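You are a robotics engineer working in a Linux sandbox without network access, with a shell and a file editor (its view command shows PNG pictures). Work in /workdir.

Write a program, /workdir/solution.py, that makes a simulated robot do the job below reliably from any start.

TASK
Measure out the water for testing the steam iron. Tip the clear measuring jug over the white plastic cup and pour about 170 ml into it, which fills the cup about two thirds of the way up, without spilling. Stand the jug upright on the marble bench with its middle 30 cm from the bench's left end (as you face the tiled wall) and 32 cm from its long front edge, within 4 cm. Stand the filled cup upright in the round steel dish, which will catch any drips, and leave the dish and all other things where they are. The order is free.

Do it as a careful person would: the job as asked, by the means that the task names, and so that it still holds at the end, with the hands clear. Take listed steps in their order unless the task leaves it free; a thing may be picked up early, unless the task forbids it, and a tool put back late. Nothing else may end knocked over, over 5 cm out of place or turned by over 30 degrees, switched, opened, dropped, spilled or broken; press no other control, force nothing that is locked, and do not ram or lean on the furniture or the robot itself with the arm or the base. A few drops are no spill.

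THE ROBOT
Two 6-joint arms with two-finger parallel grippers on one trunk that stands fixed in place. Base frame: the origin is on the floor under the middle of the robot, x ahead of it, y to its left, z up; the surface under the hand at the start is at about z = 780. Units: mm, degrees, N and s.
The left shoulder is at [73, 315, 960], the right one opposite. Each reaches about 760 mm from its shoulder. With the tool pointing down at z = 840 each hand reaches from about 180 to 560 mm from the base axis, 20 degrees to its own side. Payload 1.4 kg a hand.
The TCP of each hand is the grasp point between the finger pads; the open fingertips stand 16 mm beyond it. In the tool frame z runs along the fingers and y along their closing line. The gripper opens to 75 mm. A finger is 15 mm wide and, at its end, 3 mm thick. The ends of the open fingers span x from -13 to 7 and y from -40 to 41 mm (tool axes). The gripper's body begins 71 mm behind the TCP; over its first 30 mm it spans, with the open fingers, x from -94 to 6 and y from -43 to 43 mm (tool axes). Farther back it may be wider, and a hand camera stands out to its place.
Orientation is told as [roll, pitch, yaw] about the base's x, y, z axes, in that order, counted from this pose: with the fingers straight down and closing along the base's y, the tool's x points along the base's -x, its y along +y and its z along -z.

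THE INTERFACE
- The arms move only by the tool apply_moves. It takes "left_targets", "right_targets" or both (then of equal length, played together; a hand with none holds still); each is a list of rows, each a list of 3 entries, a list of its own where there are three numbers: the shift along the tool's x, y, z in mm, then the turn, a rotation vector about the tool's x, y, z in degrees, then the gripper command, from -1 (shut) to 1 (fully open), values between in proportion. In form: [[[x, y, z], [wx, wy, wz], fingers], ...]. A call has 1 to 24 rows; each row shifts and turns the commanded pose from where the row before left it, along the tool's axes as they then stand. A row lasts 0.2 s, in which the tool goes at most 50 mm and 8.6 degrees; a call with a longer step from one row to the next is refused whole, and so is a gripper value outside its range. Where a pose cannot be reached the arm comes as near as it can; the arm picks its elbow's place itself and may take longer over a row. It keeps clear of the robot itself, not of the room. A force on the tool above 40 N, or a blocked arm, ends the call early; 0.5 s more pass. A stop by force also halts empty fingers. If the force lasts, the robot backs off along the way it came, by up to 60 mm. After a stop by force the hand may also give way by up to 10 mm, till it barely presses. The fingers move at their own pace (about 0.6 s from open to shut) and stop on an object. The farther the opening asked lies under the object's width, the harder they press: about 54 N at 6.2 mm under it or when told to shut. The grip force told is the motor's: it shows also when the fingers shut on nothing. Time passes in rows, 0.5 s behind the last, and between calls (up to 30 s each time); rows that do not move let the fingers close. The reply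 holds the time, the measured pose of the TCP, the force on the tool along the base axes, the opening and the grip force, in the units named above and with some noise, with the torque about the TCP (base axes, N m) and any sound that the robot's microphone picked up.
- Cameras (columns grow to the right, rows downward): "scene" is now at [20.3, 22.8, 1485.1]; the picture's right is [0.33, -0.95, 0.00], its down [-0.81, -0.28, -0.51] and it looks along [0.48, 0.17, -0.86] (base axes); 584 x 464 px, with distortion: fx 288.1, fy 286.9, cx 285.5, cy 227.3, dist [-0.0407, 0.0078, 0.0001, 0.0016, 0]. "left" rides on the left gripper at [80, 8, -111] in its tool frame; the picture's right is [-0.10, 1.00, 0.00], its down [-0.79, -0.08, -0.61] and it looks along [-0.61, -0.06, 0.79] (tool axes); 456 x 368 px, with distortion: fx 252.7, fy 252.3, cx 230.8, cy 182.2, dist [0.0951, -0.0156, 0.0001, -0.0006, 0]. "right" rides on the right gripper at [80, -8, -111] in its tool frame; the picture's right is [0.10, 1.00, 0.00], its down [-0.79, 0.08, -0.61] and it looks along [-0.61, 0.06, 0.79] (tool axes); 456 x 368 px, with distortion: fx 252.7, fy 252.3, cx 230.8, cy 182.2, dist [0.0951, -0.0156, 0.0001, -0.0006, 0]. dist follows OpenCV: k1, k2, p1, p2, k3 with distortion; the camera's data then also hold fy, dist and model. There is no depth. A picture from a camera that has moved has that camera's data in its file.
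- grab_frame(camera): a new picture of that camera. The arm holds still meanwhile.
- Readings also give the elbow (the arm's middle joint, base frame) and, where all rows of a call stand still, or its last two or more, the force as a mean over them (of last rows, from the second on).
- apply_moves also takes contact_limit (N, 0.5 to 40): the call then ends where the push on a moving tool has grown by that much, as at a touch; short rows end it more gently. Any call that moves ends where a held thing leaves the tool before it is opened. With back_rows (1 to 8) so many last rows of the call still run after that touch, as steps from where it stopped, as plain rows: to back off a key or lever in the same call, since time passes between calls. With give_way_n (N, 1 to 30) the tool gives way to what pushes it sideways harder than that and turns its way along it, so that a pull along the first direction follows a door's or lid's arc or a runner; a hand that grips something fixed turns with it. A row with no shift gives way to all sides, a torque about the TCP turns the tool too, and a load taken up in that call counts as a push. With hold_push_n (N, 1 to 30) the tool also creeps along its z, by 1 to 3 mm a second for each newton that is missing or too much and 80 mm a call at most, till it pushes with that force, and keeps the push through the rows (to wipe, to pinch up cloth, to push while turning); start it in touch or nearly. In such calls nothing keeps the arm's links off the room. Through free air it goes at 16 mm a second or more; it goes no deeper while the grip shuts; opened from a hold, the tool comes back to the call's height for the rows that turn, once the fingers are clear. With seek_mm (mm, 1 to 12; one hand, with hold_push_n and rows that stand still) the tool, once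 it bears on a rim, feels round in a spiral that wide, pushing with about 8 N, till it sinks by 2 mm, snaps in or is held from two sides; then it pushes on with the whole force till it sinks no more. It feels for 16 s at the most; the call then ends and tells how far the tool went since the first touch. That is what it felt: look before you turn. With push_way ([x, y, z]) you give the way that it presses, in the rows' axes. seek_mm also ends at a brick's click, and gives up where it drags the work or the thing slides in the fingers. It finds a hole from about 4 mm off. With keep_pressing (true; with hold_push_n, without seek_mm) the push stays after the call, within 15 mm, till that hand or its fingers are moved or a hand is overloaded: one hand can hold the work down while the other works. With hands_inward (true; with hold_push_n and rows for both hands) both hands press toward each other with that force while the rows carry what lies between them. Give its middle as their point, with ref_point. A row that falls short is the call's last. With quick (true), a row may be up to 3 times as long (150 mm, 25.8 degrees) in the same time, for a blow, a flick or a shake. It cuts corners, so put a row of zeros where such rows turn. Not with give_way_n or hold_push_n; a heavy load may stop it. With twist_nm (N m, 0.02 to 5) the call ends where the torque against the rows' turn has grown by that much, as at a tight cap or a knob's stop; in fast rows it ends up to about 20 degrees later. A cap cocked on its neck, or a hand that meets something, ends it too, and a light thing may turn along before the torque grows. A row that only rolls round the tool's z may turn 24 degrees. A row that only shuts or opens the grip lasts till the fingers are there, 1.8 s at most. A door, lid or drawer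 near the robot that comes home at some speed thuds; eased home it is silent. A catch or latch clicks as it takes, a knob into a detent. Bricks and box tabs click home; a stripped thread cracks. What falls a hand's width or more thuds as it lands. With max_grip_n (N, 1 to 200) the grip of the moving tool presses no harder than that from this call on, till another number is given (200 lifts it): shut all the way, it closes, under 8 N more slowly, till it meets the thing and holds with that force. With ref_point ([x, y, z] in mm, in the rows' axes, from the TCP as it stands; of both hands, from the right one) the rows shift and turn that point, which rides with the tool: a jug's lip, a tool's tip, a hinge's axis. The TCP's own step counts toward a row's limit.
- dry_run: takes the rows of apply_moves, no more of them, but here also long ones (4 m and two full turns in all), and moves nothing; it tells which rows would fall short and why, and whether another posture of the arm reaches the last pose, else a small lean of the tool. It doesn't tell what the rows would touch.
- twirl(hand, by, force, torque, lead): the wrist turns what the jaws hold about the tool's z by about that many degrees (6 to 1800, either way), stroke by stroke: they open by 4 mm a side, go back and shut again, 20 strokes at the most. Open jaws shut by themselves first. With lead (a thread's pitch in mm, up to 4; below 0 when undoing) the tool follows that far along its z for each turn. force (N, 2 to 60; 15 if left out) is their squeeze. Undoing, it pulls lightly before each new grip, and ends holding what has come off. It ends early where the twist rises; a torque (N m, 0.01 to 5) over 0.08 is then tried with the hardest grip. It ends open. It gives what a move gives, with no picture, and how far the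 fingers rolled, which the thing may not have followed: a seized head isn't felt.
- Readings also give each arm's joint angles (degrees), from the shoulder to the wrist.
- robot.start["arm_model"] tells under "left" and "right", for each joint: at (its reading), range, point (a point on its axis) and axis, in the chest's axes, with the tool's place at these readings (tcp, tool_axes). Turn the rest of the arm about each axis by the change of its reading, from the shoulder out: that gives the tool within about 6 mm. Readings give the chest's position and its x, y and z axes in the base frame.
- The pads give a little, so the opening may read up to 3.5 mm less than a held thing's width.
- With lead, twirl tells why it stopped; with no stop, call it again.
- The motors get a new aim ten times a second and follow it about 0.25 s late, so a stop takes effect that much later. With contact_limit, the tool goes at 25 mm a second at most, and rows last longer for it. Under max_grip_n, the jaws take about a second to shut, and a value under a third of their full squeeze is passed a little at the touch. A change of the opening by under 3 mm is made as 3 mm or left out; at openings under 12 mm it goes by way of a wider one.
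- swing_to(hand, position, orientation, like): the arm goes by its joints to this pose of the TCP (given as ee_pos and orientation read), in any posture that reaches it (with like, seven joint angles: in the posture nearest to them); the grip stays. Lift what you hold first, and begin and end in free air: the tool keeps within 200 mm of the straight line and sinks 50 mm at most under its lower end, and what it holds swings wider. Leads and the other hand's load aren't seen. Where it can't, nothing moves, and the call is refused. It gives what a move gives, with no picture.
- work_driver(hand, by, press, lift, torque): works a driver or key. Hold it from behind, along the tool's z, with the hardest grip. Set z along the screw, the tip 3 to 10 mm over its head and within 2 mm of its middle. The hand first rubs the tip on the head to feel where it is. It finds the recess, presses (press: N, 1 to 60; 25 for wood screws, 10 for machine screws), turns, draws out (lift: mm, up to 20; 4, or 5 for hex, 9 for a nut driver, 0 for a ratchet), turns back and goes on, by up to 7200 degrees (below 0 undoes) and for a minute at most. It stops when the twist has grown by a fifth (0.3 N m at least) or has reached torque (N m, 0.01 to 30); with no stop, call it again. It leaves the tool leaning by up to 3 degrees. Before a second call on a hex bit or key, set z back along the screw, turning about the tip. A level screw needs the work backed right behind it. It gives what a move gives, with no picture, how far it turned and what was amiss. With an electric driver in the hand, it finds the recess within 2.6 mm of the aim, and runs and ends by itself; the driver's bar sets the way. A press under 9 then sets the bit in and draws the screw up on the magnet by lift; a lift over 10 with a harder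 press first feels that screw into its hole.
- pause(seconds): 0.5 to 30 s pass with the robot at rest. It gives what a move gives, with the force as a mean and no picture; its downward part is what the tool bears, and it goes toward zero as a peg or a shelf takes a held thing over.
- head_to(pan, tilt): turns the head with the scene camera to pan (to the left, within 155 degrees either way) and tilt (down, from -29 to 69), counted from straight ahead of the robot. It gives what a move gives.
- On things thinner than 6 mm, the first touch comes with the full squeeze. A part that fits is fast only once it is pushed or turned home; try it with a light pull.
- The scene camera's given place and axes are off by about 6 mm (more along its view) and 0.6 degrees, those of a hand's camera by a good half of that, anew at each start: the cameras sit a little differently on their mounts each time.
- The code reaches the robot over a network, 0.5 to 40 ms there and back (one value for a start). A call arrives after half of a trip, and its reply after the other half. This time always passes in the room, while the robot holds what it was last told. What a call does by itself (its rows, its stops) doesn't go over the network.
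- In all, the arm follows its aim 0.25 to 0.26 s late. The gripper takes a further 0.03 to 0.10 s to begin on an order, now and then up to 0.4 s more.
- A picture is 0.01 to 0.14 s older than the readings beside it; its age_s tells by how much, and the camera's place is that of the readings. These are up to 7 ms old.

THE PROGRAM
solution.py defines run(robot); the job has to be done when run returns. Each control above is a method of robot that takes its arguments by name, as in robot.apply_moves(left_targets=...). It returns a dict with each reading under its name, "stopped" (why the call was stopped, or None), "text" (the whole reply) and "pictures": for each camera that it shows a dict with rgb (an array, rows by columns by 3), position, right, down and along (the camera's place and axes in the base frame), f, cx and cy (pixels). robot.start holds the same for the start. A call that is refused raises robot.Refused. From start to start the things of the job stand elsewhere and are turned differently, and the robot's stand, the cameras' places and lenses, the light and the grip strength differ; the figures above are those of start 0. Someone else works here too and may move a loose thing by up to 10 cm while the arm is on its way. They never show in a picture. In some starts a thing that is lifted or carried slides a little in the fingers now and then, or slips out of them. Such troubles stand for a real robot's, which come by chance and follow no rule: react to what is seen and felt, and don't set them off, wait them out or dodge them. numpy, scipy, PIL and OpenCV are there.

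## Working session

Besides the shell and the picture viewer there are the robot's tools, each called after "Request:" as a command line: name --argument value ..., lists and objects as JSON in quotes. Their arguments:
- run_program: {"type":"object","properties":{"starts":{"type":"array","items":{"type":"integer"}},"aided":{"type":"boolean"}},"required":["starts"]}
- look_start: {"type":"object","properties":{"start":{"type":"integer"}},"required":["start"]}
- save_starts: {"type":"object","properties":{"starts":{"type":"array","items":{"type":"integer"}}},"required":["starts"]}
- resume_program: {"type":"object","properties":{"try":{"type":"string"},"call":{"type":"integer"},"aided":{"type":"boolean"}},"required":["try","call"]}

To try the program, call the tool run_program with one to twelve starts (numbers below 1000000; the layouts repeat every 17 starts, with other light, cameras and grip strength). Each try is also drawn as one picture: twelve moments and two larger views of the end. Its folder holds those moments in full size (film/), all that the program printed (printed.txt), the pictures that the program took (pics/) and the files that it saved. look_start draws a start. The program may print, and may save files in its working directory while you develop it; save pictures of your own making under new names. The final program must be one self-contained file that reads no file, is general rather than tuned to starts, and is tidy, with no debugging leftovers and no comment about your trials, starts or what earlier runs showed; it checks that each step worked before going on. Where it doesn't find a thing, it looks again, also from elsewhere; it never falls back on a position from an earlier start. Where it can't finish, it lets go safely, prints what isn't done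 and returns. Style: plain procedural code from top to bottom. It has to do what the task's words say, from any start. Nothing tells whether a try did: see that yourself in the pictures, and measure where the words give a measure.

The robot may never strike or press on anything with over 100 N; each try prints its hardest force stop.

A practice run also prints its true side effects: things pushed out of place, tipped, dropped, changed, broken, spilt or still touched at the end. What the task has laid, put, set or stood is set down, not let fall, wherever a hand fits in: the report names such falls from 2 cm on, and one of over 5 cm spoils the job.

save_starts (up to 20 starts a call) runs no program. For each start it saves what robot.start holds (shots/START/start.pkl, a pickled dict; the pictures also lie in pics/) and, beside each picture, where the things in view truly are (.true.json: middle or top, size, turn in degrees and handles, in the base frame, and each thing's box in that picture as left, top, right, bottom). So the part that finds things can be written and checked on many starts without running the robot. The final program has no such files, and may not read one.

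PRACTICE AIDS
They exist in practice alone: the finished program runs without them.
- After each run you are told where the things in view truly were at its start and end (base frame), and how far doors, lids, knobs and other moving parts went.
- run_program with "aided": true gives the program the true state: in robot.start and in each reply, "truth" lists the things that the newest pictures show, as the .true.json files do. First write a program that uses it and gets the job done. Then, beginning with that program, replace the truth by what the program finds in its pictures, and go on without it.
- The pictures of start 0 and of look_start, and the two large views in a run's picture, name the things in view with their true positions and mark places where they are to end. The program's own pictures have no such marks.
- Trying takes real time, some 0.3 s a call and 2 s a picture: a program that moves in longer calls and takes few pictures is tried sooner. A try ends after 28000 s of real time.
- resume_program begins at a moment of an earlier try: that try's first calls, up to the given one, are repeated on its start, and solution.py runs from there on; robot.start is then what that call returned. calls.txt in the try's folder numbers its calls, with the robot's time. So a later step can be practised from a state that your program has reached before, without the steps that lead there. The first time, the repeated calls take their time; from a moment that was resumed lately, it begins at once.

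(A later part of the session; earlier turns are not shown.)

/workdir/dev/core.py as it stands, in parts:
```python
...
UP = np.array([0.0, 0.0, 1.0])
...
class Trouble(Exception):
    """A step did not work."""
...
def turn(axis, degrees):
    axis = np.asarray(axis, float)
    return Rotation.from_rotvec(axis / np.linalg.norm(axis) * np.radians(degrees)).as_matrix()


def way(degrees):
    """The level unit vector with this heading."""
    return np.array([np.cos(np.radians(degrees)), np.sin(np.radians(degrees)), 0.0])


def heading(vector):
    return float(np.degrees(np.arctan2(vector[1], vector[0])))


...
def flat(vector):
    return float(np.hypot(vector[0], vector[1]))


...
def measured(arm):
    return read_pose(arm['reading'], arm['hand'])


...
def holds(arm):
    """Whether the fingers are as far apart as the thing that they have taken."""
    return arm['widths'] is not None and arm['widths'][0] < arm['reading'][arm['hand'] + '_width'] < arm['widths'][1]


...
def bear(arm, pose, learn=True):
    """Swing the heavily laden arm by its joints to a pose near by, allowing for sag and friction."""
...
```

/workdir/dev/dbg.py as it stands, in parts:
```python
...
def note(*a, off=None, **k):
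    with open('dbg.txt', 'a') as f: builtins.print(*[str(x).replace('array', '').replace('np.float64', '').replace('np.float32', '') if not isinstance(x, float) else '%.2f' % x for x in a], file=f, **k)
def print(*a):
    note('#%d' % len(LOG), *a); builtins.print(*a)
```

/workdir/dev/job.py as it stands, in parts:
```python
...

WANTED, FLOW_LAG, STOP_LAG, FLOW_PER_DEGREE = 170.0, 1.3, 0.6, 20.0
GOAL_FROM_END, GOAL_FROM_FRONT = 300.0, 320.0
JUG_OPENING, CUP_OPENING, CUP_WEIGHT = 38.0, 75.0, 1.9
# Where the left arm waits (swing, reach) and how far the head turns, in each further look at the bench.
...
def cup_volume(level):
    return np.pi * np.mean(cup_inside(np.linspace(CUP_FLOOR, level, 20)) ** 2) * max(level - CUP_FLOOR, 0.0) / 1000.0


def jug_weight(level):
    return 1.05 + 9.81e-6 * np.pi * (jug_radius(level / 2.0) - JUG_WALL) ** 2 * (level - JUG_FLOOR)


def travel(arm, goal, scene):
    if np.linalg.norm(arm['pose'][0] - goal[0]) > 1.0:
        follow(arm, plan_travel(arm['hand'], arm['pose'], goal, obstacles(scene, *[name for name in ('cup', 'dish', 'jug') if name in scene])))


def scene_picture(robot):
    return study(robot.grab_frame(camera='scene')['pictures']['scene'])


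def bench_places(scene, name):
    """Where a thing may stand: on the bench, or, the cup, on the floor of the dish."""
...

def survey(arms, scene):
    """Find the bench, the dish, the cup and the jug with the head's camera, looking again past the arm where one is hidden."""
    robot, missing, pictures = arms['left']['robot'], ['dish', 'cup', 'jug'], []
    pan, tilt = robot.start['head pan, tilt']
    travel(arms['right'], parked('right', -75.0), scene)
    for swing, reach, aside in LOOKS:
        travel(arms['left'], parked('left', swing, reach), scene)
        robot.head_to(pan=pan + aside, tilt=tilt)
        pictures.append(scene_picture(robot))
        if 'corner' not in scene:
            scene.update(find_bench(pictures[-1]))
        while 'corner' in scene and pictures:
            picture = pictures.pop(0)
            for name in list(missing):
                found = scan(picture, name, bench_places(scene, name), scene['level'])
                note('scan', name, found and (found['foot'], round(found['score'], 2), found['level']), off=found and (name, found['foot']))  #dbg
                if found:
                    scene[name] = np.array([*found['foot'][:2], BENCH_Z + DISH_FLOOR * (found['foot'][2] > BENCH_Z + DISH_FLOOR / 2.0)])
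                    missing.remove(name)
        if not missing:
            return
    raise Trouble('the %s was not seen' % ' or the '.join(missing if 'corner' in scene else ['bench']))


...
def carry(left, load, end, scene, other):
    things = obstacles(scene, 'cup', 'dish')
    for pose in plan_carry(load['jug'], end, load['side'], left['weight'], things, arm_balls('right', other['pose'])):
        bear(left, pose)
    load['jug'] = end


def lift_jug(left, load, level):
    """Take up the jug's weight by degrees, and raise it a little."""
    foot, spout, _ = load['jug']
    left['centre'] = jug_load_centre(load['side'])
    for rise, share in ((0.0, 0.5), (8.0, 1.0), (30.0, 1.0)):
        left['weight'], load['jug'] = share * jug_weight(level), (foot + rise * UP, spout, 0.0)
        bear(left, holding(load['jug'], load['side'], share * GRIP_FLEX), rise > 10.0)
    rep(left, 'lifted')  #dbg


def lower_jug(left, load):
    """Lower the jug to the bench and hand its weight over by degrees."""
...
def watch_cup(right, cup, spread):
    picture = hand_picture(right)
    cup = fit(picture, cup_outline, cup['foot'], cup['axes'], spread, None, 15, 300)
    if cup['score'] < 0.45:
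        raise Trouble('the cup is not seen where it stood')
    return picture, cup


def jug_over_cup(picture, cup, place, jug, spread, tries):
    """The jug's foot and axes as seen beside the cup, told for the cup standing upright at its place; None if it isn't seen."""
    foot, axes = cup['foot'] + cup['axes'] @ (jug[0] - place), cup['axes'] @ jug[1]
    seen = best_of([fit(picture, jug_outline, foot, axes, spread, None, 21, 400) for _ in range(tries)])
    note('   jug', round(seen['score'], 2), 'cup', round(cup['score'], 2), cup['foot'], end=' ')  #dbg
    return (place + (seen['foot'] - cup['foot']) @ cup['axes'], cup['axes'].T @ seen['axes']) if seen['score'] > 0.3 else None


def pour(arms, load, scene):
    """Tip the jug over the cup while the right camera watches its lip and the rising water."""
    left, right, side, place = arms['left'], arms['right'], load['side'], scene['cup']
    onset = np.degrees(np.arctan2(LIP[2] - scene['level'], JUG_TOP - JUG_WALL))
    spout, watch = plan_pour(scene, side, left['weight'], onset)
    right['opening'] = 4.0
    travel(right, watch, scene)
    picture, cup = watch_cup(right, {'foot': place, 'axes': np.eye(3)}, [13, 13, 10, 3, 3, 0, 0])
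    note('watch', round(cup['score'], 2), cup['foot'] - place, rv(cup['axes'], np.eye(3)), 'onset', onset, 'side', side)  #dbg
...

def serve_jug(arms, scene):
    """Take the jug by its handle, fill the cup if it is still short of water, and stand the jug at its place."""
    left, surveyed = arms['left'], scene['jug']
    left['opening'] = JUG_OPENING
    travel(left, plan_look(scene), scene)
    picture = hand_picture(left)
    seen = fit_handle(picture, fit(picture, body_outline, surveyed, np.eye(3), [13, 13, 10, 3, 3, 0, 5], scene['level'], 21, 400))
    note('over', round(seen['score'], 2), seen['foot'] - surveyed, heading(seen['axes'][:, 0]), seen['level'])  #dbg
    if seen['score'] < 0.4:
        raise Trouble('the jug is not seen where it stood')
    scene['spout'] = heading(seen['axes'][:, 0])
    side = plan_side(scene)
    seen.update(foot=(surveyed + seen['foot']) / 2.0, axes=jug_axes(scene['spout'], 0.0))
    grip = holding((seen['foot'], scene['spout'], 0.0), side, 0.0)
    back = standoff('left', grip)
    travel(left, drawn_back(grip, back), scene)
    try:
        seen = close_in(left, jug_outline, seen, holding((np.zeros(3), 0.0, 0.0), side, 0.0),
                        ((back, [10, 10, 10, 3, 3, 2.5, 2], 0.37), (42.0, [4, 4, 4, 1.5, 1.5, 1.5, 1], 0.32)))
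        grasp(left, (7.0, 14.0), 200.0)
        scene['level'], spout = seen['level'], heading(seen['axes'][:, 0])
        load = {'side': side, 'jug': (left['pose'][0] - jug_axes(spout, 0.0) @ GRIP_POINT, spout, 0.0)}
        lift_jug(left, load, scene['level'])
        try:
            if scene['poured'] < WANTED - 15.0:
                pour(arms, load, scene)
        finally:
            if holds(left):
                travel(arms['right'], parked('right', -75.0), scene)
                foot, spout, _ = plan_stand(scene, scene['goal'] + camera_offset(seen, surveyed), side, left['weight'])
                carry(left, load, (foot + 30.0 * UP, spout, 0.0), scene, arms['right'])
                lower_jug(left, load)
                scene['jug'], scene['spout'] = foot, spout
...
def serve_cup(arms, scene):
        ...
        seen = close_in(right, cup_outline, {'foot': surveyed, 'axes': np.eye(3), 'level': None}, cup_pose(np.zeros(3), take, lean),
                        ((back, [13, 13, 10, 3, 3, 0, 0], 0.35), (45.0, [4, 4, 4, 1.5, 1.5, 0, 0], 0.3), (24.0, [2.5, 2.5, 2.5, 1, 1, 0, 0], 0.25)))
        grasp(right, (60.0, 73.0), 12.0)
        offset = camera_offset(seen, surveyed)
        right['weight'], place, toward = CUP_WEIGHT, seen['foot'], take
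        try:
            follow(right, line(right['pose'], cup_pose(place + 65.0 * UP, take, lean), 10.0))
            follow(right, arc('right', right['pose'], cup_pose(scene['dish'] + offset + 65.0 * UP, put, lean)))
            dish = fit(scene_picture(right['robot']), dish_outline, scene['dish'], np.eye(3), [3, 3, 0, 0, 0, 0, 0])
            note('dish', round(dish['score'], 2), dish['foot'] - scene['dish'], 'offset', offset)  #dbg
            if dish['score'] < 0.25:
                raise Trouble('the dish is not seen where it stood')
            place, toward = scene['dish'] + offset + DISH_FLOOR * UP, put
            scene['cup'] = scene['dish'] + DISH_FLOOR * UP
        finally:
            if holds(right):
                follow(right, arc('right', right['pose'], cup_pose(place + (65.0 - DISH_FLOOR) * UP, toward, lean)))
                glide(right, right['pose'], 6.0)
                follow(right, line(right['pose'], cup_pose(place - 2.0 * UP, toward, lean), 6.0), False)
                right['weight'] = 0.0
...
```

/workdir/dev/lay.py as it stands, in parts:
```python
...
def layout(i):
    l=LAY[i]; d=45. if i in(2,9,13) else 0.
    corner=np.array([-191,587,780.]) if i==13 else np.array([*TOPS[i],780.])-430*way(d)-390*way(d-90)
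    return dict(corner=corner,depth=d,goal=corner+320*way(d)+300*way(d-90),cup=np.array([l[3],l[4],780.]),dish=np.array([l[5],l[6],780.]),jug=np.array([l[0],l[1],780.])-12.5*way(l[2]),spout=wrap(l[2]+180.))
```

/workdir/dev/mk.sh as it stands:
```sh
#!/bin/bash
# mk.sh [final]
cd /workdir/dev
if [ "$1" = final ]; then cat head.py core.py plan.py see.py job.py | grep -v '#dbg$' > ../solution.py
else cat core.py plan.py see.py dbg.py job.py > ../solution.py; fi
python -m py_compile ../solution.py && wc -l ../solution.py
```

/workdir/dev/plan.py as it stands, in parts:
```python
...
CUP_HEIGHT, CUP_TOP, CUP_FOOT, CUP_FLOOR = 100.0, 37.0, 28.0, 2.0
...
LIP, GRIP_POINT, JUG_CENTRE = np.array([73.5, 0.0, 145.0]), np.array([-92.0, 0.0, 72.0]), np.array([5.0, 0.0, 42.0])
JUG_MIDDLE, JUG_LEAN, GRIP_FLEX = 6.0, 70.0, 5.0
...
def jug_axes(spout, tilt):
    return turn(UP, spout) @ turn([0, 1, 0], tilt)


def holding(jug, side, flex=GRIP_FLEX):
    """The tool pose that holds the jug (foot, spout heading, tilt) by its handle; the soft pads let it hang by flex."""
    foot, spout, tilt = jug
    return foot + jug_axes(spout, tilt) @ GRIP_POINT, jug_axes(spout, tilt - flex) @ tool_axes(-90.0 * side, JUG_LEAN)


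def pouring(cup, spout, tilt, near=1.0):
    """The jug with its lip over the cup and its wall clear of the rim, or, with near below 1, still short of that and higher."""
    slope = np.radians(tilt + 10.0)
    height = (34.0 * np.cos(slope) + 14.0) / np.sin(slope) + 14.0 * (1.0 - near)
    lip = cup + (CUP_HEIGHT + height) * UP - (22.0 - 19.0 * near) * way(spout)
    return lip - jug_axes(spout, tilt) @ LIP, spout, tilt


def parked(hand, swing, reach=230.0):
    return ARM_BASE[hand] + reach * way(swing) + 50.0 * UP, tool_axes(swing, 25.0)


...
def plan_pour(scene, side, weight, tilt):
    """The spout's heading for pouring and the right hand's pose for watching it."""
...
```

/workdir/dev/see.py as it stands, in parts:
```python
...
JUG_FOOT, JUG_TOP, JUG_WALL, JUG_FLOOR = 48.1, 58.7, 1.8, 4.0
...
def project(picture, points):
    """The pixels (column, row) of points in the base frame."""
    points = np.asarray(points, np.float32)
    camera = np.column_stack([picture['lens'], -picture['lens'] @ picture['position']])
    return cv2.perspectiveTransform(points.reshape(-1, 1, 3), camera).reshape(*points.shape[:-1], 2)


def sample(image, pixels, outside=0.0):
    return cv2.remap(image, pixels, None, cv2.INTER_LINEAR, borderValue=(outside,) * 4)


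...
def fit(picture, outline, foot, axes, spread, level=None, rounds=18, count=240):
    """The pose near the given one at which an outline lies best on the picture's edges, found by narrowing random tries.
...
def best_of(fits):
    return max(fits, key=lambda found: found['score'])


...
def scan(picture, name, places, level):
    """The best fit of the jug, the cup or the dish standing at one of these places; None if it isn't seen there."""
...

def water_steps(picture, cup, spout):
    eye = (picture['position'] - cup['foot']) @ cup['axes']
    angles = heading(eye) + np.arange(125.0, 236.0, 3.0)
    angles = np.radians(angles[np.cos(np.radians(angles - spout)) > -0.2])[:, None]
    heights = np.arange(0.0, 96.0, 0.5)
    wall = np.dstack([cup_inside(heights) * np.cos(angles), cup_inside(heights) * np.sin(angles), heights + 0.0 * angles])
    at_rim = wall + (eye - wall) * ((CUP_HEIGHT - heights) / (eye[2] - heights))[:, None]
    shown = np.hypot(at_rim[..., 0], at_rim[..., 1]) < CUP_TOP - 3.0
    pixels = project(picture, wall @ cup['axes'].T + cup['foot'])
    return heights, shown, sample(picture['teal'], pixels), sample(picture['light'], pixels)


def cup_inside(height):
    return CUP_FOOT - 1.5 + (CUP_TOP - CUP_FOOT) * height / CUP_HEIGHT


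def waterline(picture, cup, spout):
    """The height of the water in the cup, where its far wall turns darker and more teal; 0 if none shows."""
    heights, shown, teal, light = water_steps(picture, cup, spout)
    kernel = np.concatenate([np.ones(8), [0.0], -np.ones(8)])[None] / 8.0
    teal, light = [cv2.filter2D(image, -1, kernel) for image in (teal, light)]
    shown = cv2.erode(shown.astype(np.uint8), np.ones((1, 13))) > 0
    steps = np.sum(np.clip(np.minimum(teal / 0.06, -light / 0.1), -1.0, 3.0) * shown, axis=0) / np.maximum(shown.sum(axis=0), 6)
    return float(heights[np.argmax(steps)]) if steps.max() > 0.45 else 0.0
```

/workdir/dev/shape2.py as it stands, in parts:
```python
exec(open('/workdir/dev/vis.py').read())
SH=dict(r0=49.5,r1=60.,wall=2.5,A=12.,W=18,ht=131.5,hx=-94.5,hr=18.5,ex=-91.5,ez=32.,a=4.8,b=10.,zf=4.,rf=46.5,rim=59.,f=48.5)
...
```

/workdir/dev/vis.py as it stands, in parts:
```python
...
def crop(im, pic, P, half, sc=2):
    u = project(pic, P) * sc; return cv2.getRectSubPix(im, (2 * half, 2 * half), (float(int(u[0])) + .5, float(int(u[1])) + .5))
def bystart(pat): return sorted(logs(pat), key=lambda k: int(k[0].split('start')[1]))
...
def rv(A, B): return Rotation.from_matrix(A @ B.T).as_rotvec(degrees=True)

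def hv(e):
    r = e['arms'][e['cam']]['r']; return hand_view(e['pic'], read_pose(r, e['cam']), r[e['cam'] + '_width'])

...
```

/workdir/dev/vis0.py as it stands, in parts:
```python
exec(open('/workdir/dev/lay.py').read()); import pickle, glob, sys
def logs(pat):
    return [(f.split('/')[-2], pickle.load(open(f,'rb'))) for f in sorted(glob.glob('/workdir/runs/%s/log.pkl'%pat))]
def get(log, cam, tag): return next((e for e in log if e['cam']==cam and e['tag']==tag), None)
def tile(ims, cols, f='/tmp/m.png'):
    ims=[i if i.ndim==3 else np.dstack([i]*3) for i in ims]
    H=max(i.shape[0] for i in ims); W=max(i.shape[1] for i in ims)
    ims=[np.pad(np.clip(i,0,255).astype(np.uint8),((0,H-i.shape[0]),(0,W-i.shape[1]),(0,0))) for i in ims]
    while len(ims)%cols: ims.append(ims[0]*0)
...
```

```bash
cd /workdir/dev; cat > /tmp/t.py <<'E'
exec(open('/workdir/dev/vis.py').read())
ims = []
for (name, log), c0, ks in zip(bystart('043*'), ([486., 47, 773], [454., -68, 792]), ((4, 15, 17, 18, 19, 20), (4, 14, 16, 17, 18, 20))):
    for k in ks:
        pic = hv(log[k]); f = fit(pic, cup_outline, np.array(c0), np.eye(3), [3, 3, 3, 2, 2, 0, 0])
        im = crop(cv2.resize(pic['rgb'], None, fx=2.5, fy=2.5, interpolation=cv2.INTER_CUBIC), pic, f['foot'] + 100 * UP, 110, 2.5)[::-1, ::-1]
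        im = np.ascontiguousarray(im); cv2.putText(im, str(k), (3, 14), 0, .5, (255, 0, 0), 1); ims.append(im)
    for k in ks:
        pic = hv(log[k]); f = fit(pic, cup_outline, np.array(c0), np.eye(3), [3, 3, 3, 2, 2, 0, 0])
        t = pic['teal'] - np.median(pic['teal'])
        im = crop(cv2.resize(np.clip(128 + t * 900, 0, 255).astype(np.uint8), None, fx=2.5, fy=2.5, interpolation=cv2.INTER_CUBIC), pic, f['foot'] + 100 * UP, 110, 2.5)[::-1, ::-1]
        ims.append(im)
tile(ims, 6)
E
python /tmp/t.py
```

```text
(no output)
```

View /tmp/m.png

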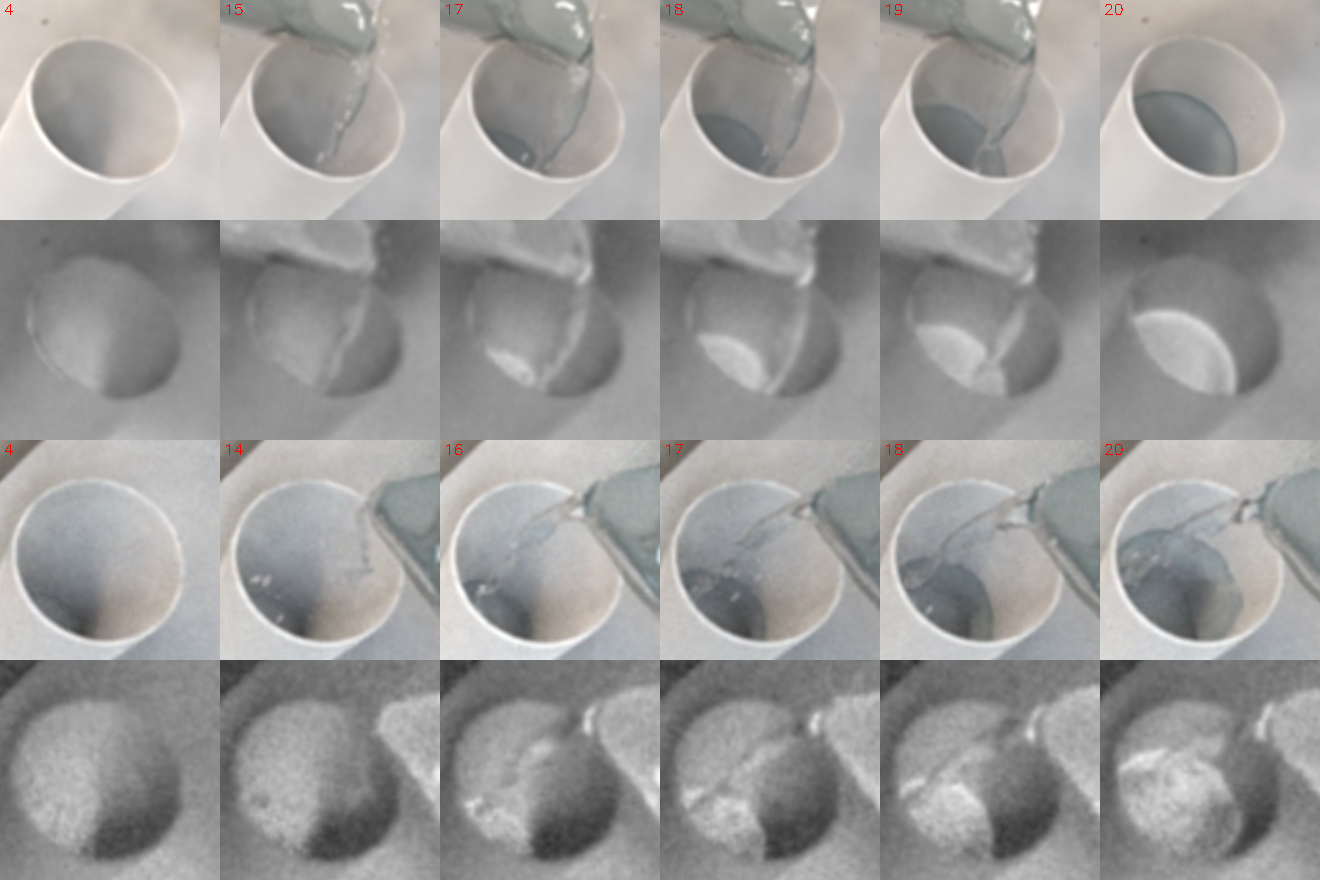

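```bash
cd /workdir/dev; python - <<'E'
s = open('see.py').read()
a = s.index('def water_steps(')
s = s[:a] + '''def cup_inside(height):
    return CUP_FOOT - 1.5 + (CUP_TOP - CUP_FOOT) * height / CUP_HEIGHT


def water_steps(picture, cup):
    eye = (picture['position'] - cup['foot']) @ cup['axes']
    angles, heights = np.radians(heading(eye) + np.arange(110.0, 251.0, 2.5))[:, None], np.arange(0.0, 100.0, 0.5)
    wall = np.dstack([cup_inside(heights) * np.cos(angles), cup_inside(heights) * np.sin(angles), heights + 0.0 * angles])
    at_rim = wall + (eye - wall) * ((CUP_HEIGHT - heights) / (eye[2] - heights))[:, None]
    shown = cv2.erode(np.uint8(np.hypot(at_rim[..., 0], at_rim[..., 1]) < CUP_TOP - 2.5), np.ones((1, 13)))
    pixels = project(picture, wall @ cup['axes'].T + cup['foot'])
    kernel = np.concatenate([np.ones(8), [0.0], -np.ones(8)])[None] / 8.0
    teal, light = [cv2.filter2D(sample(picture[kind], pixels), -1, kernel) for kind in ('teal', 'light')]
    return heights, shown, teal, light


def waterline(picture, cup):
    """The height of the water in the cup, where its far wall turns darker and more teal; 0 if none shows."""
    heights, shown, teal, light = water_steps(picture, cup)
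    steps = np.sum(np.tanh(teal / 0.08 - light / 0.2) * shown, axis=0) / np.maximum(shown.sum(axis=0), 15)
    return float(heights[np.argmax(steps)]) if steps.max() > 0.4 else 0.0
'''
open('see.py', 'w').write(s)
s = open('job.py').read().replace('waterline(picture, cup, spout)', 'waterline(picture, cup)'); open('job.py', 'w').write(s)
E
cat > wl.py <<'E'
exec(open('/workdir/dev/vis.py').read())
def pours(pat):
    for name, log in bystart(pat):
        S = layout(int(name.split('start')[1])%17); f = None; out = []
        for k, e in enumerate(log):
            if e['cam'] == 'right' and 'pour' in e['tag']:
                pic = hv(e)
                if f is None: f = best_of([fit(pic, cup_outline, S['cup'], np.eye(3), [13, 13, 10, 3, 3, 0, 0]) for _ in range(2)])
                f = fit(pic, cup_outline, f['foot'], f['axes'], [3, 3, .5, 0, 0, 0, 0], None, 12, 200); out.append((k, pic, f))
            elif out: break
        yield name, out
if __name__ == '__main__' and len(sys.argv) > 1:
    ims = []
    for name, out in pours(sys.argv[1]):
        rows = [[], [], []]; lv = []
        for k, pic, f in out:
            h, shown, teal, light = water_steps(pic, f); n = np.maximum(shown.sum(0), 15)
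            sc = np.sum(np.tanh(teal / .08 - light / .2) * shown, 0) / n
            rows[0].append(np.sum(np.tanh(-light / .1) * shown, 0) / n); rows[1].append(np.sum(np.tanh(teal / .04) * shown, 0) / n); rows[2].append(sc)
            lv.append('%.0f(%.2f)' % (h[sc.argmax()], sc.max()))
        print(name, *lv)
        for r in rows: ims.append(cv2.resize(np.clip(100 + 170 * np.array(r).T[::-1], 0, 255).astype(np.uint8), None, fx=7, fy=1, interpolation=0))
    tile(ims, 6)
E
python wl.py '04[23]*'
```

```text
042_start5 36(0.29) 36(0.28) 36(0.30) 36(0.29) 37(0.30) 37(0.28) 37(0.29) 38(0.31) 37(0.32) 37(0.32) 37(0.31) 37(0.29) 37(0.30) 38(0.35) 37(0.31) 34(0.37) 37(0.32) 37(0.33) 37(0.36) 30(0.40) 34(0.59) 34(0.76) 36(0.73) 42(0.66) 50(0.75) 53(0.76) 57(0.65) 60(0.72) 64(0.71) 67(0.89)
043_start5 36(0.30) 36(0.30) 36(0.30) 37(0.29) 37(0.29) 37(0.29) 37(0.31) 37(0.30) 36(0.29) 37(0.48) 34(0.33) 36(0.29) 30(0.22) 37(0.59) 48(0.65) 55(0.65) 66(0.87)
043_start8 96(0.33) 12(0.43) 14(0.39) 14(0.35) 14(0.35) 14(0.34) 96(0.34) 13(0.35) 13(0.38) 16(0.34) 12(0.46) 14(0.28) 16(0.56) 26(0.70) 36(0.73) 50(0.66) 61(0.67)
```

View /tmp/m.png

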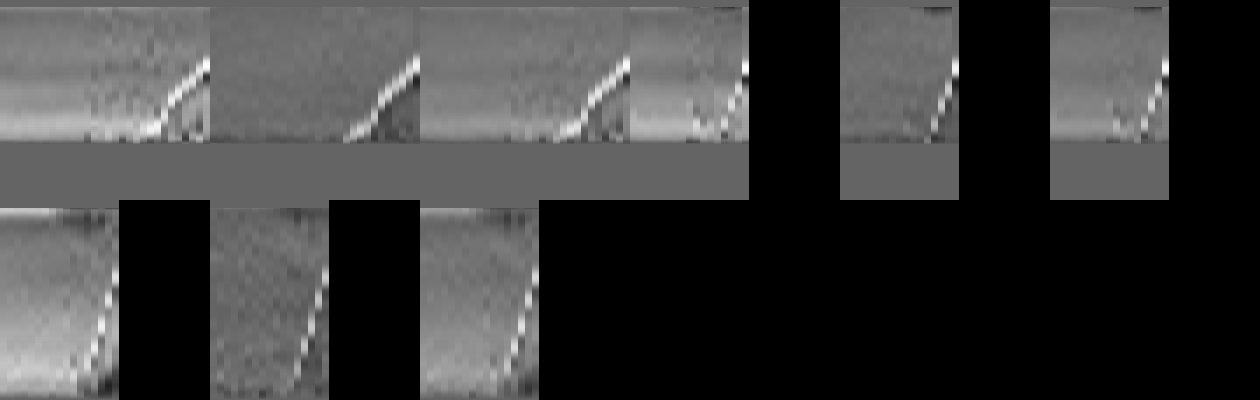

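```bash
cd /workdir/dev; python - <<'E'
s = open('see.py').read()
s = s.replace("np.arange(0.0, 100.0, 0.5)\n    wall", "np.arange(0.0, 95.0, 0.5)\n    wall")
s = s.replace("""    steps = np.sum(np.tanh(teal / 0.08 - light / 0.2) * shown, axis=0) / np.maximum(shown.sum(axis=0), 15)
    return float(heights[np.argmax(steps)]) if steps.max() > 0.4 else 0.0
""", """    teal, light = [np.sum(np.tanh(steps) * shown, axis=0) / np.maximum(shown.sum(axis=0), 15) for steps in (teal / 0.04, -light / 0.1)]
    steps = np.sqrt(np.maximum(teal, 0.0) * np.maximum(light, 0.0))
    note('wl %.2f' % steps.max(), end=' ')  #dbg
    return float(heights[np.argmax(steps)]) if steps.max() > 0.38 else 0.0
""")
open('see.py', 'w').write(s)
s = open('wl.py').read()
s = s.replace("sc = np.sum(np.tanh(teal / .08 - light / .2) * shown, 0) / n", "sc = np.sqrt(np.maximum(np.sum(np.tanh(-light / .1) * shown, 0) / n, 0) * np.maximum(np.sum(np.tanh(teal / .04) * shown, 0) / n, 0))")
open('wl.py', 'w').write(s)
open('vis.py', 'a').write("\ndef note(*a, **k): pass\n")
s = open('plan.py').read()
s = s.replace("height = (34.0 * np.cos(slope) + 14.0)", "height = (30.0 * np.cos(slope) + 14.0)").replace("(22.0 - 19.0 * near) * way(spout)", "(22.0 - 15.0 * near) * way(spout)")
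open('plan.py', 'w').write(s)
s = open('job.py').read()
s = s.replace("WANTED, FLOW_LAG, STOP_LAG, FLOW_PER_DEGREE = 170.0, 1.3, 0.6, 20.0", "WANTED, SHORT, STOP_LAG = 170.0, 150.0, 1.6").replace("WANTED - 15.0", "SHORT")
a, b = s.index('def pour('), s.index('def serve_jug(')
s = s[:a] + '''def tip(left, hold, jug):
    axes = jug_axes(jug[1], jug[2])
    bear(left, (jug[0] + axes @ hold['point'], axes @ hold['axes']))


def mend_hold(left, hold, picture, cup, place, spread, trust):
    """Fit the held jug beside the cup, and mend the hold (the tool's pose in the jug's axes) by what is seen. Gives whether it was."""
    point, axes = measured(left)
    upright = cup['axes'] @ axes @ hold['axes'].T
    foot = cup['foot'] + cup['axes'] @ (point - place) - upright @ hold['point']
    seen = best_of([fit(picture, jug_outline, foot, upright, spread, None, 21, 400) for _ in range(3 if trust == 1.0 else 1)])
    note('   jug %.2f cup %.2f' % (seen['score'], cup['score']), end=' ')  #dbg
    if seen['score'] < 0.28:
        return False
    lip = place + (seen['foot'] + seen['axes'] @ LIP - cup['foot']) @ cup['axes']
    note('lip', (lip - place - CUP_HEIGHT * UP) @ turn(UP, heading(upright[:, 0])), 'rot', rv(seen['axes'], upright) @ turn(UP, heading(upright[:, 0])), end=' ')  #dbg
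    if trust == 1.0:
        hold['axes'] = seen['axes'].T @ cup['axes'] @ axes
    hold['point'] = hold['point'] + trust * (hold['axes'] @ axes.T @ (point - lip) + LIP - hold['point'])
    return True


def pour(arms, load, scene):
    """Tip the jug over the cup while the right camera watches its lip and the rising water."""
    left, right, side, place = arms['left'], arms['right'], load['side'], scene['cup']
    onset = np.degrees(np.arctan2(LIP[2] - scene['level'], JUG_TOP))
    spout, watch = plan_pour(scene, side, left['weight'], onset)
    right['opening'] = 4.0
    travel(right, watch, scene)
    picture, cup = watch_cup(right, {'foot': place, 'axes': np.eye(3)}, [13, 13, 10, 3, 3, 0, 0])
    note('watch', round(cup['score'], 2), cup['foot'] - place, rv(cup['axes'], np.eye(3)), 'onset', onset, 'side', side)  #dbg
    weight, tilt, unseen = left['weight'], onset - 17.0, 0
    hold = {'point': GRIP_POINT, 'axes': holding((place, 0.0, 0.0), side)[1]}
    carry(left, load, pouring(place, spout, tilt, 0.0), scene, right)
    try:
        for short, near, spread in ((17.0, 0.0, [13, 13, 13, 3.5, 3.5, 4, 0]), (12.0, 0.5, CLOSE_SPREAD), (8.0, 1.0, CLOSE_SPREAD), (6.0, 1.0, CLOSE_SPREAD)):
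            picture, cup = watch_cup(right, cup, CUP_SPREAD)
            if not mend_hold(left, hold, picture, cup, place, spread, 1.0):
                raise Trouble('the jug is not seen beside the cup')
            tilt = onset - short
            note('')  #dbg
            tip(left, hold, pouring(place, spout, tilt, near))
        volumes, clocks = [cup_volume(waterline(picture, cup))] * 2, [left['reading']['clock'] - 1.0] * 2
        while tilt < onset + (16.0 if volumes[-1] > volumes[0] + 25.0 else 9.0):
            picture, cup = watch_cup(right, cup, CUP_SPREAD)
            volumes.append(max(cup_volume(waterline(picture, cup)), volumes[-1]))
            clocks.append(left['reading']['clock'])
            rate = min((volumes[-1] - volumes[-3]) / (clocks[-1] - clocks[-3]), 30.0)
            note('t %.1f tilt %.1f meas %.1f vol %.0f rate %.0f' % (clocks[-1], tilt, np.degrees(np.arccos((measured(left)[1] @ hold['axes'].T)[2, 2])), volumes[-1], rate), end=' ')  #dbg
            scene['poured'], left['weight'] = volumes[-1], weight - 0.00981 * (volumes[-1] - volumes[0])
            if volumes[-1] + STOP_LAG * rate > WANTED:
                break
            unseen = 0 if mend_hold(left, hold, picture, cup, place, CLOSE_SPREAD, 0.3) else unseen + 1
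            note('')  #dbg
            if unseen > 3:
                raise Trouble('the jug is not seen over the cup')
            tilt += np.interp(volumes[-1], [50.0, 125.0], [1.4, 0.35])
            tip(left, hold, pouring(place, spout, tilt))
    finally:
        for back, near in ((7.0, 1.0), (14.0, 0.6), (40.0, 0.0)):
            if holds(left):
                tip(left, hold, pouring(place, spout, max(tilt - back, onset - 17.0), near))
    picture, cup = watch_cup(right, cup, CUP_SPREAD)
    scene['poured'] = cup_volume(waterline(picture, cup))
    note('\\nPOURED vol %.0f' % scene['poured'], 'cup', round(cup['score'], 2))  #dbg


''' + s[b:]
a, b = s.index('def jug_over_cup('), s.index('def tip(')
s = s[:a] + s[b:]
s = s.replace("JUG_OPENING, CUP_OPENING", "CUP_SPREAD, CLOSE_SPREAD = [3, 3, 0.5, 0, 0, 0, 0], [5, 5, 5, 1.5, 1.5, 1.5, 0]\nJUG_OPENING, CUP_OPENING", 1)
s = s.replace("""        bear(left, holding(load['jug'], load['side'], share * GRIP_FLEX), rise > 10.0)
""", """        bear(left, holding(load['jug'], load['side'], share * GRIP_FLEX), rise > 10.0)
    for _ in range(3):
        if measured(left)[0][2] < left['pose'][0][2] - 10.0:
            bear(left, left['pose'])
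""")
s = s.replace("""    if seen['score'] < 0.4:
        raise Trouble('the jug is not seen where it stood')""", """    if seen['score'] < 0.4 or flat(seen['foot'] - surveyed) > 40.0:
        raise Trouble('the jug is not seen where it stood')""")
s = s.replace("""                found = scan(picture, name, bench_places(scene, name), scene['level'])
""", """                found = scan(picture, name, bench_places(scene, name), scene['level']) or (name == 'dish' and dish_in_place(picture, scene))
""")
s = s.replace("""                    missing.remove(name)
""", """                    scene['level'] = found['level'] or scene['level']
                    missing.remove(name)
""")
s = s.replace('''def survey(arms''', '''def dish_in_place(picture, scene):
    """The fit of the dish where it was last seen, though partly hidden; None if it isn't there."""
    found = 'dish' in scene and fit(picture, dish_outline, scene['dish'], np.eye(3), [2, 2, 0, 0, 0, 0, 0])
    note('dish in place', found and (round(found['score'], 2), found['foot'] - scene['dish']))  #dbg
    return found if found and found['score'] > 0.25 else None


def survey(arms''')
s = s.replace("""            dish = fit(scene_picture(right['robot']), dish_outline, scene['dish'], np.eye(3), [3, 3, 0, 0, 0, 0, 0])
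            note('dish', round(dish['score'], 2), dish['foot'] - scene['dish'], 'offset', offset)  #dbg
            if dish['score'] < 0.25:
""", """            if not dish_in_place(scene_picture(right['robot']), scene):
""")
s = s.replace("""                travel(arms['right'], parked('right', -75.0), scene)
                foot""", """                scene['level'] = jug_level(left['weight'])
                travel(arms['right'], parked('right', -75.0), scene)
                foot""")
s = s.replace('''def travel(arm''', '''def jug_level(weight):
    levels = np.linspace(JUG_FLOOR, LIP[2], 30)
    return float(np.interp(weight, jug_weight(levels), levels))


def travel(arm''')
open('job.py', 'w').write(s)
E
python wl.py '04[23]*'; ./mk.sh
```

```text
042_start5 36(0.18) 37(0.17) 37(0.17) 36(0.18) 37(0.17) 38(0.14) 48(0.16) 38(0.21) 37(0.19) 37(0.22) 36(0.22) 37(0.16) 34(0.18) 37(0.22) 37(0.19) 36(0.21) 40(0.18) 37(0.21) 37(0.24) 30(0.39) 34(0.56) 34(0.73) 36(0.65) 42(0.64) 50(0.73) 53(0.75) 57(0.63) 60(0.71) 64(0.70) 67(0.88)
043_start5 36(0.21) 36(0.21) 36(0.19) 37(0.18) 36(0.18) 37(0.20) 37(0.22) 37(0.20) 48(0.18) 36(0.32) 34(0.20) 59(0.14) 30(0.20) 37(0.56) 46(0.63) 55(0.64) 66(0.87)
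043_start8 12(0.20) 12(0.35) 18(0.23) 6(0.21) 22(0.19) 25(0.25) 10(0.22) 12(0.22) 26(0.23) 38(0.22) 12(0.29) 12(0.21) 16(0.51) 26(0.66) 36(0.70) 50(0.64) 61(0.66)
1065 ../solution.py
```

Request:
run_program --starts '[0,1,2,3,4,6]' --aided true

```text
start 0: the program ran to its end; ended at 385 s after 220 calls; force stops 0; side effects: none; picture: runs/044_start0/film.png
truly, at the start (base frame, mm): measuring jug middle [513.0, 380.0, 852.0], turned -144.0 degrees; plastic cup middle [418.0, 80.0, 830.0], turned -14.0 degrees; marble bench top top [760.0, 160.0, 780.0], turned -90.0 degrees; screw dish top [484.0, -141.0, 794.0], turned 176.0 degrees; steel parts dish middle [484.0, -141.0, 801.0], turned 176.0 degrees
truly, at the end (base frame, mm): measuring jug middle [647.0, 246.0, 852.0], turned -54.0 degrees; plastic cup middle [484.0, -145.0, 844.0], turned -39.0 degrees; screw dish top [484.0, -141.0, 794.0], turned 176.0 degrees; steel parts dish middle [484.0, -141.0, 801.0], turned 176.0 degrees
truly, parts that move: large fibre router front antenna turns from 4 (shut) to 95 (open) degrees: 4.4 at the start, 4.4 to 4.4 on the way, 4.4 at the end
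A step did not work: the cup was not seen
A step did not work: the cup was not seen
A step did not work: the cup was not seen
A step did not work: the cup was not seen
A step did not work: the cup was not seen
Not done: the cup does not stand in the dish

start 1: the program ran to its end; ended at 86 s after 63 calls; force stops 0; side effects: none; picture: runs/044_start1/film.png
truly, at the start (base frame, mm): measuring jug middle [568.0, 210.0, 852.0], turned -138.0 degrees; plastic cup middle [414.0, 42.0, 830.0], turned 167.0 degrees; marble bench top top [810.0, 110.0, 780.0], turned -90.0 degrees; screw dish top [514.0, -225.0, 794.0], turned -90.0 degrees; steel parts dish middle [514.0, -225.0, 801.0], turned -90.0 degrees
truly, at the end (base frame, mm): measuring jug middle [568.0, 210.0, 852.0], turned -138.0 degrees; plastic cup middle [414.0, 42.0, 830.0], turned 167.0 degrees; marble bench top top [810.0, 110.0, 780.0], turned -90.0 degrees; screw dish top [514.0, -225.0, 794.0], turned -90.0 degrees
A step did not work: the left hand does not see clearly what it is to take
A step did not work: the jug is not seen where it stood
A step did not work: the jug is not seen where it stood
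A step did not work: the jug is not seen where it stood
A step did not work: the jug is not seen where it stood
A step did not work: the jug is not seen where it stood
A step did not work: the jug is not seen where it stood
Not done: the cup is not filled
Not done: the jug does not stand at its place
Not done: the cup does not stand in the dish

start 2: the program ran to its end; ended at 158 s after 112 calls; force stops 0; side effects: none; picture: runs/044_start2/film.png
truly, at the start (base frame, mm): measuring jug middle [471.0, 197.0, 852.0], turned 102.0 degrees; plastic cup middle [566.0, -99.0, 830.0], turned 93.0 degrees; marble bench top top [778.0, 226.0, 780.0], turned -45.0 degrees; screw dish top [762.0, -167.0, 794.0], turned -18.0 degrees; steel parts dish middle [762.0, -167.0, 801.0], turned -18.0 degrees
truly, at the end (base frame, mm): measuring jug middle [645.0, 222.0, 852.0], turned 43.0 degrees; plastic cup middle [762.0, -164.0, 844.0], turned 77.0 degrees; marble bench top top [778.0, 226.0, 780.0], turned -45.0 degrees; screw dish top [762.0, -167.0, 794.0], turned -18.0 degrees
truly, parts that move: large fibre router front antenna turns from 4 (shut) to 95 (open) degrees: 4.4 at the start, 4.4 to 4.4 on the way, 4.4 at the end

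start 3: the program ran to its end; ended at 394 s after 222 calls; force stops 0; side effects: none; picture: runs/044_start3/film.png
truly, at the start (base frame, mm): measuring jug middle [465.0, 337.0, 852.0], turned -130.0 degrees; plastic cup middle [479.0, 64.0, 830.0], turned 81.0 degrees; marble bench top top [710.0, 160.0, 780.0], turned -90.0 degrees; screw dish top [439.0, -106.0, 794.0], turned 5.0 degrees; steel parts dish middle [439.0, -106.0, 801.0], turned 5.0 degrees; iron heel cover middle [842.0, -393.0, 813.0], turned -112.0 degrees
truly, at the end (base frame, mm): measuring jug middle [607.0, 249.0, 852.0], turned -153.0 degrees; plastic cup middle [444.0, -108.0, 844.0], turned 97.0 degrees; marble bench top top [710.0, 160.0, 780.0], turned -90.0 degrees; screw dish top [439.0, -106.0, 794.0], turned 6.0 degrees
truly, parts that move: large fibre router front antenna turns from 4 (shut) to 95 (open) degrees: 4.4 at the start, 4.4 to 4.4 on the way, 4.4 at the end
A step did not work: the cup was not seen
A step did not work: the cup was not seen
A step did not work: the cup was not seen
A step did not work: the cup was not seen
A step did not work: the cup was not seen
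A step did not work: the cup was not seen

start 4: the program ran to its end; ended at 157 s after 112 calls; force stops 0; side effects: none; picture: runs/044_start4/film.png
truly, at the start (base frame, mm): measuring jug middle [542.0, 297.0, 852.0], turned -71.0 degrees; plastic cup middle [526.0, 62.0, 830.0], turned -68.0 degrees; marble bench top top [710.0, 160.0, 780.0], turned -90.0 degrees; screw dish top [412.0, -232.0, 794.0], turned -121.0 degrees; steel parts dish middle [412.0, -232.0, 801.0], turned -121.0 degrees; iron heel cover middle [842.0, -393.0, 813.0], turned -112.0 degrees
truly, at the end (base frame, mm): measuring jug middle [596.0, 237.0, 852.0], turned -154.0 degrees; plastic cup middle [408.0, -237.0, 844.0], turned -61.0 degrees; marble bench top top [710.0, 160.0, 780.0], turned -90.0 degrees
truly, parts that move: large fibre router front antenna turns from 4 (shut) to 95 (open) degrees: 4.4 at the start, 4.4 to 4.4 on the way, 4.4 at the end; bit case lid turns from 0 (shut) to 165 (open) degrees: -0 at the start, -0 to -0 on the way, -0 at the end

start 6: the program ran to its end; ended at 192 s after 135 calls; force stops 0; side effects: none; picture: runs/044_start6/film.png
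truly, at the start (base frame, mm): measuring jug middle [473.0, 254.0, 852.0], turned 49.0 degrees; plastic cup middle [383.0, -127.0, 830.0], turned -160.0 degrees; marble bench top top [710.0, 10.0, 780.0], turned -90.0 degrees; screw dish top [412.0, -332.0, 794.0], turned -83.0 degrees; steel parts dish middle [412.0, -332.0, 801.0], turned -83.0 degrees
truly, at the end (base frame, mm): measuring jug middle [625.0, 100.0, 852.0], turned 31.0 degrees; plastic cup middle [416.0, -339.0, 844.0], turned 164.0 degrees; marble bench top top [710.0, 10.0, 780.0], turned -90.0 degrees; screw dish top [412.0, -332.0, 794.0], turned -83.0 degrees; steel parts dish middle [412.0, -332.0, 801.0], turned -83.0 degrees
truly, parts that move: large fibre router front antenna turns from 4 (shut) to 95 (open) degrees: 4.4 at the start, 4.4 to 4.4 on the way, 4.4 at the end; bit case lid turns from 0 (shut) to 165 (open) degrees: -0 at the start, -0 to -0 on the way, -0 at the end
A step did not work: the left hand lost its hold
```

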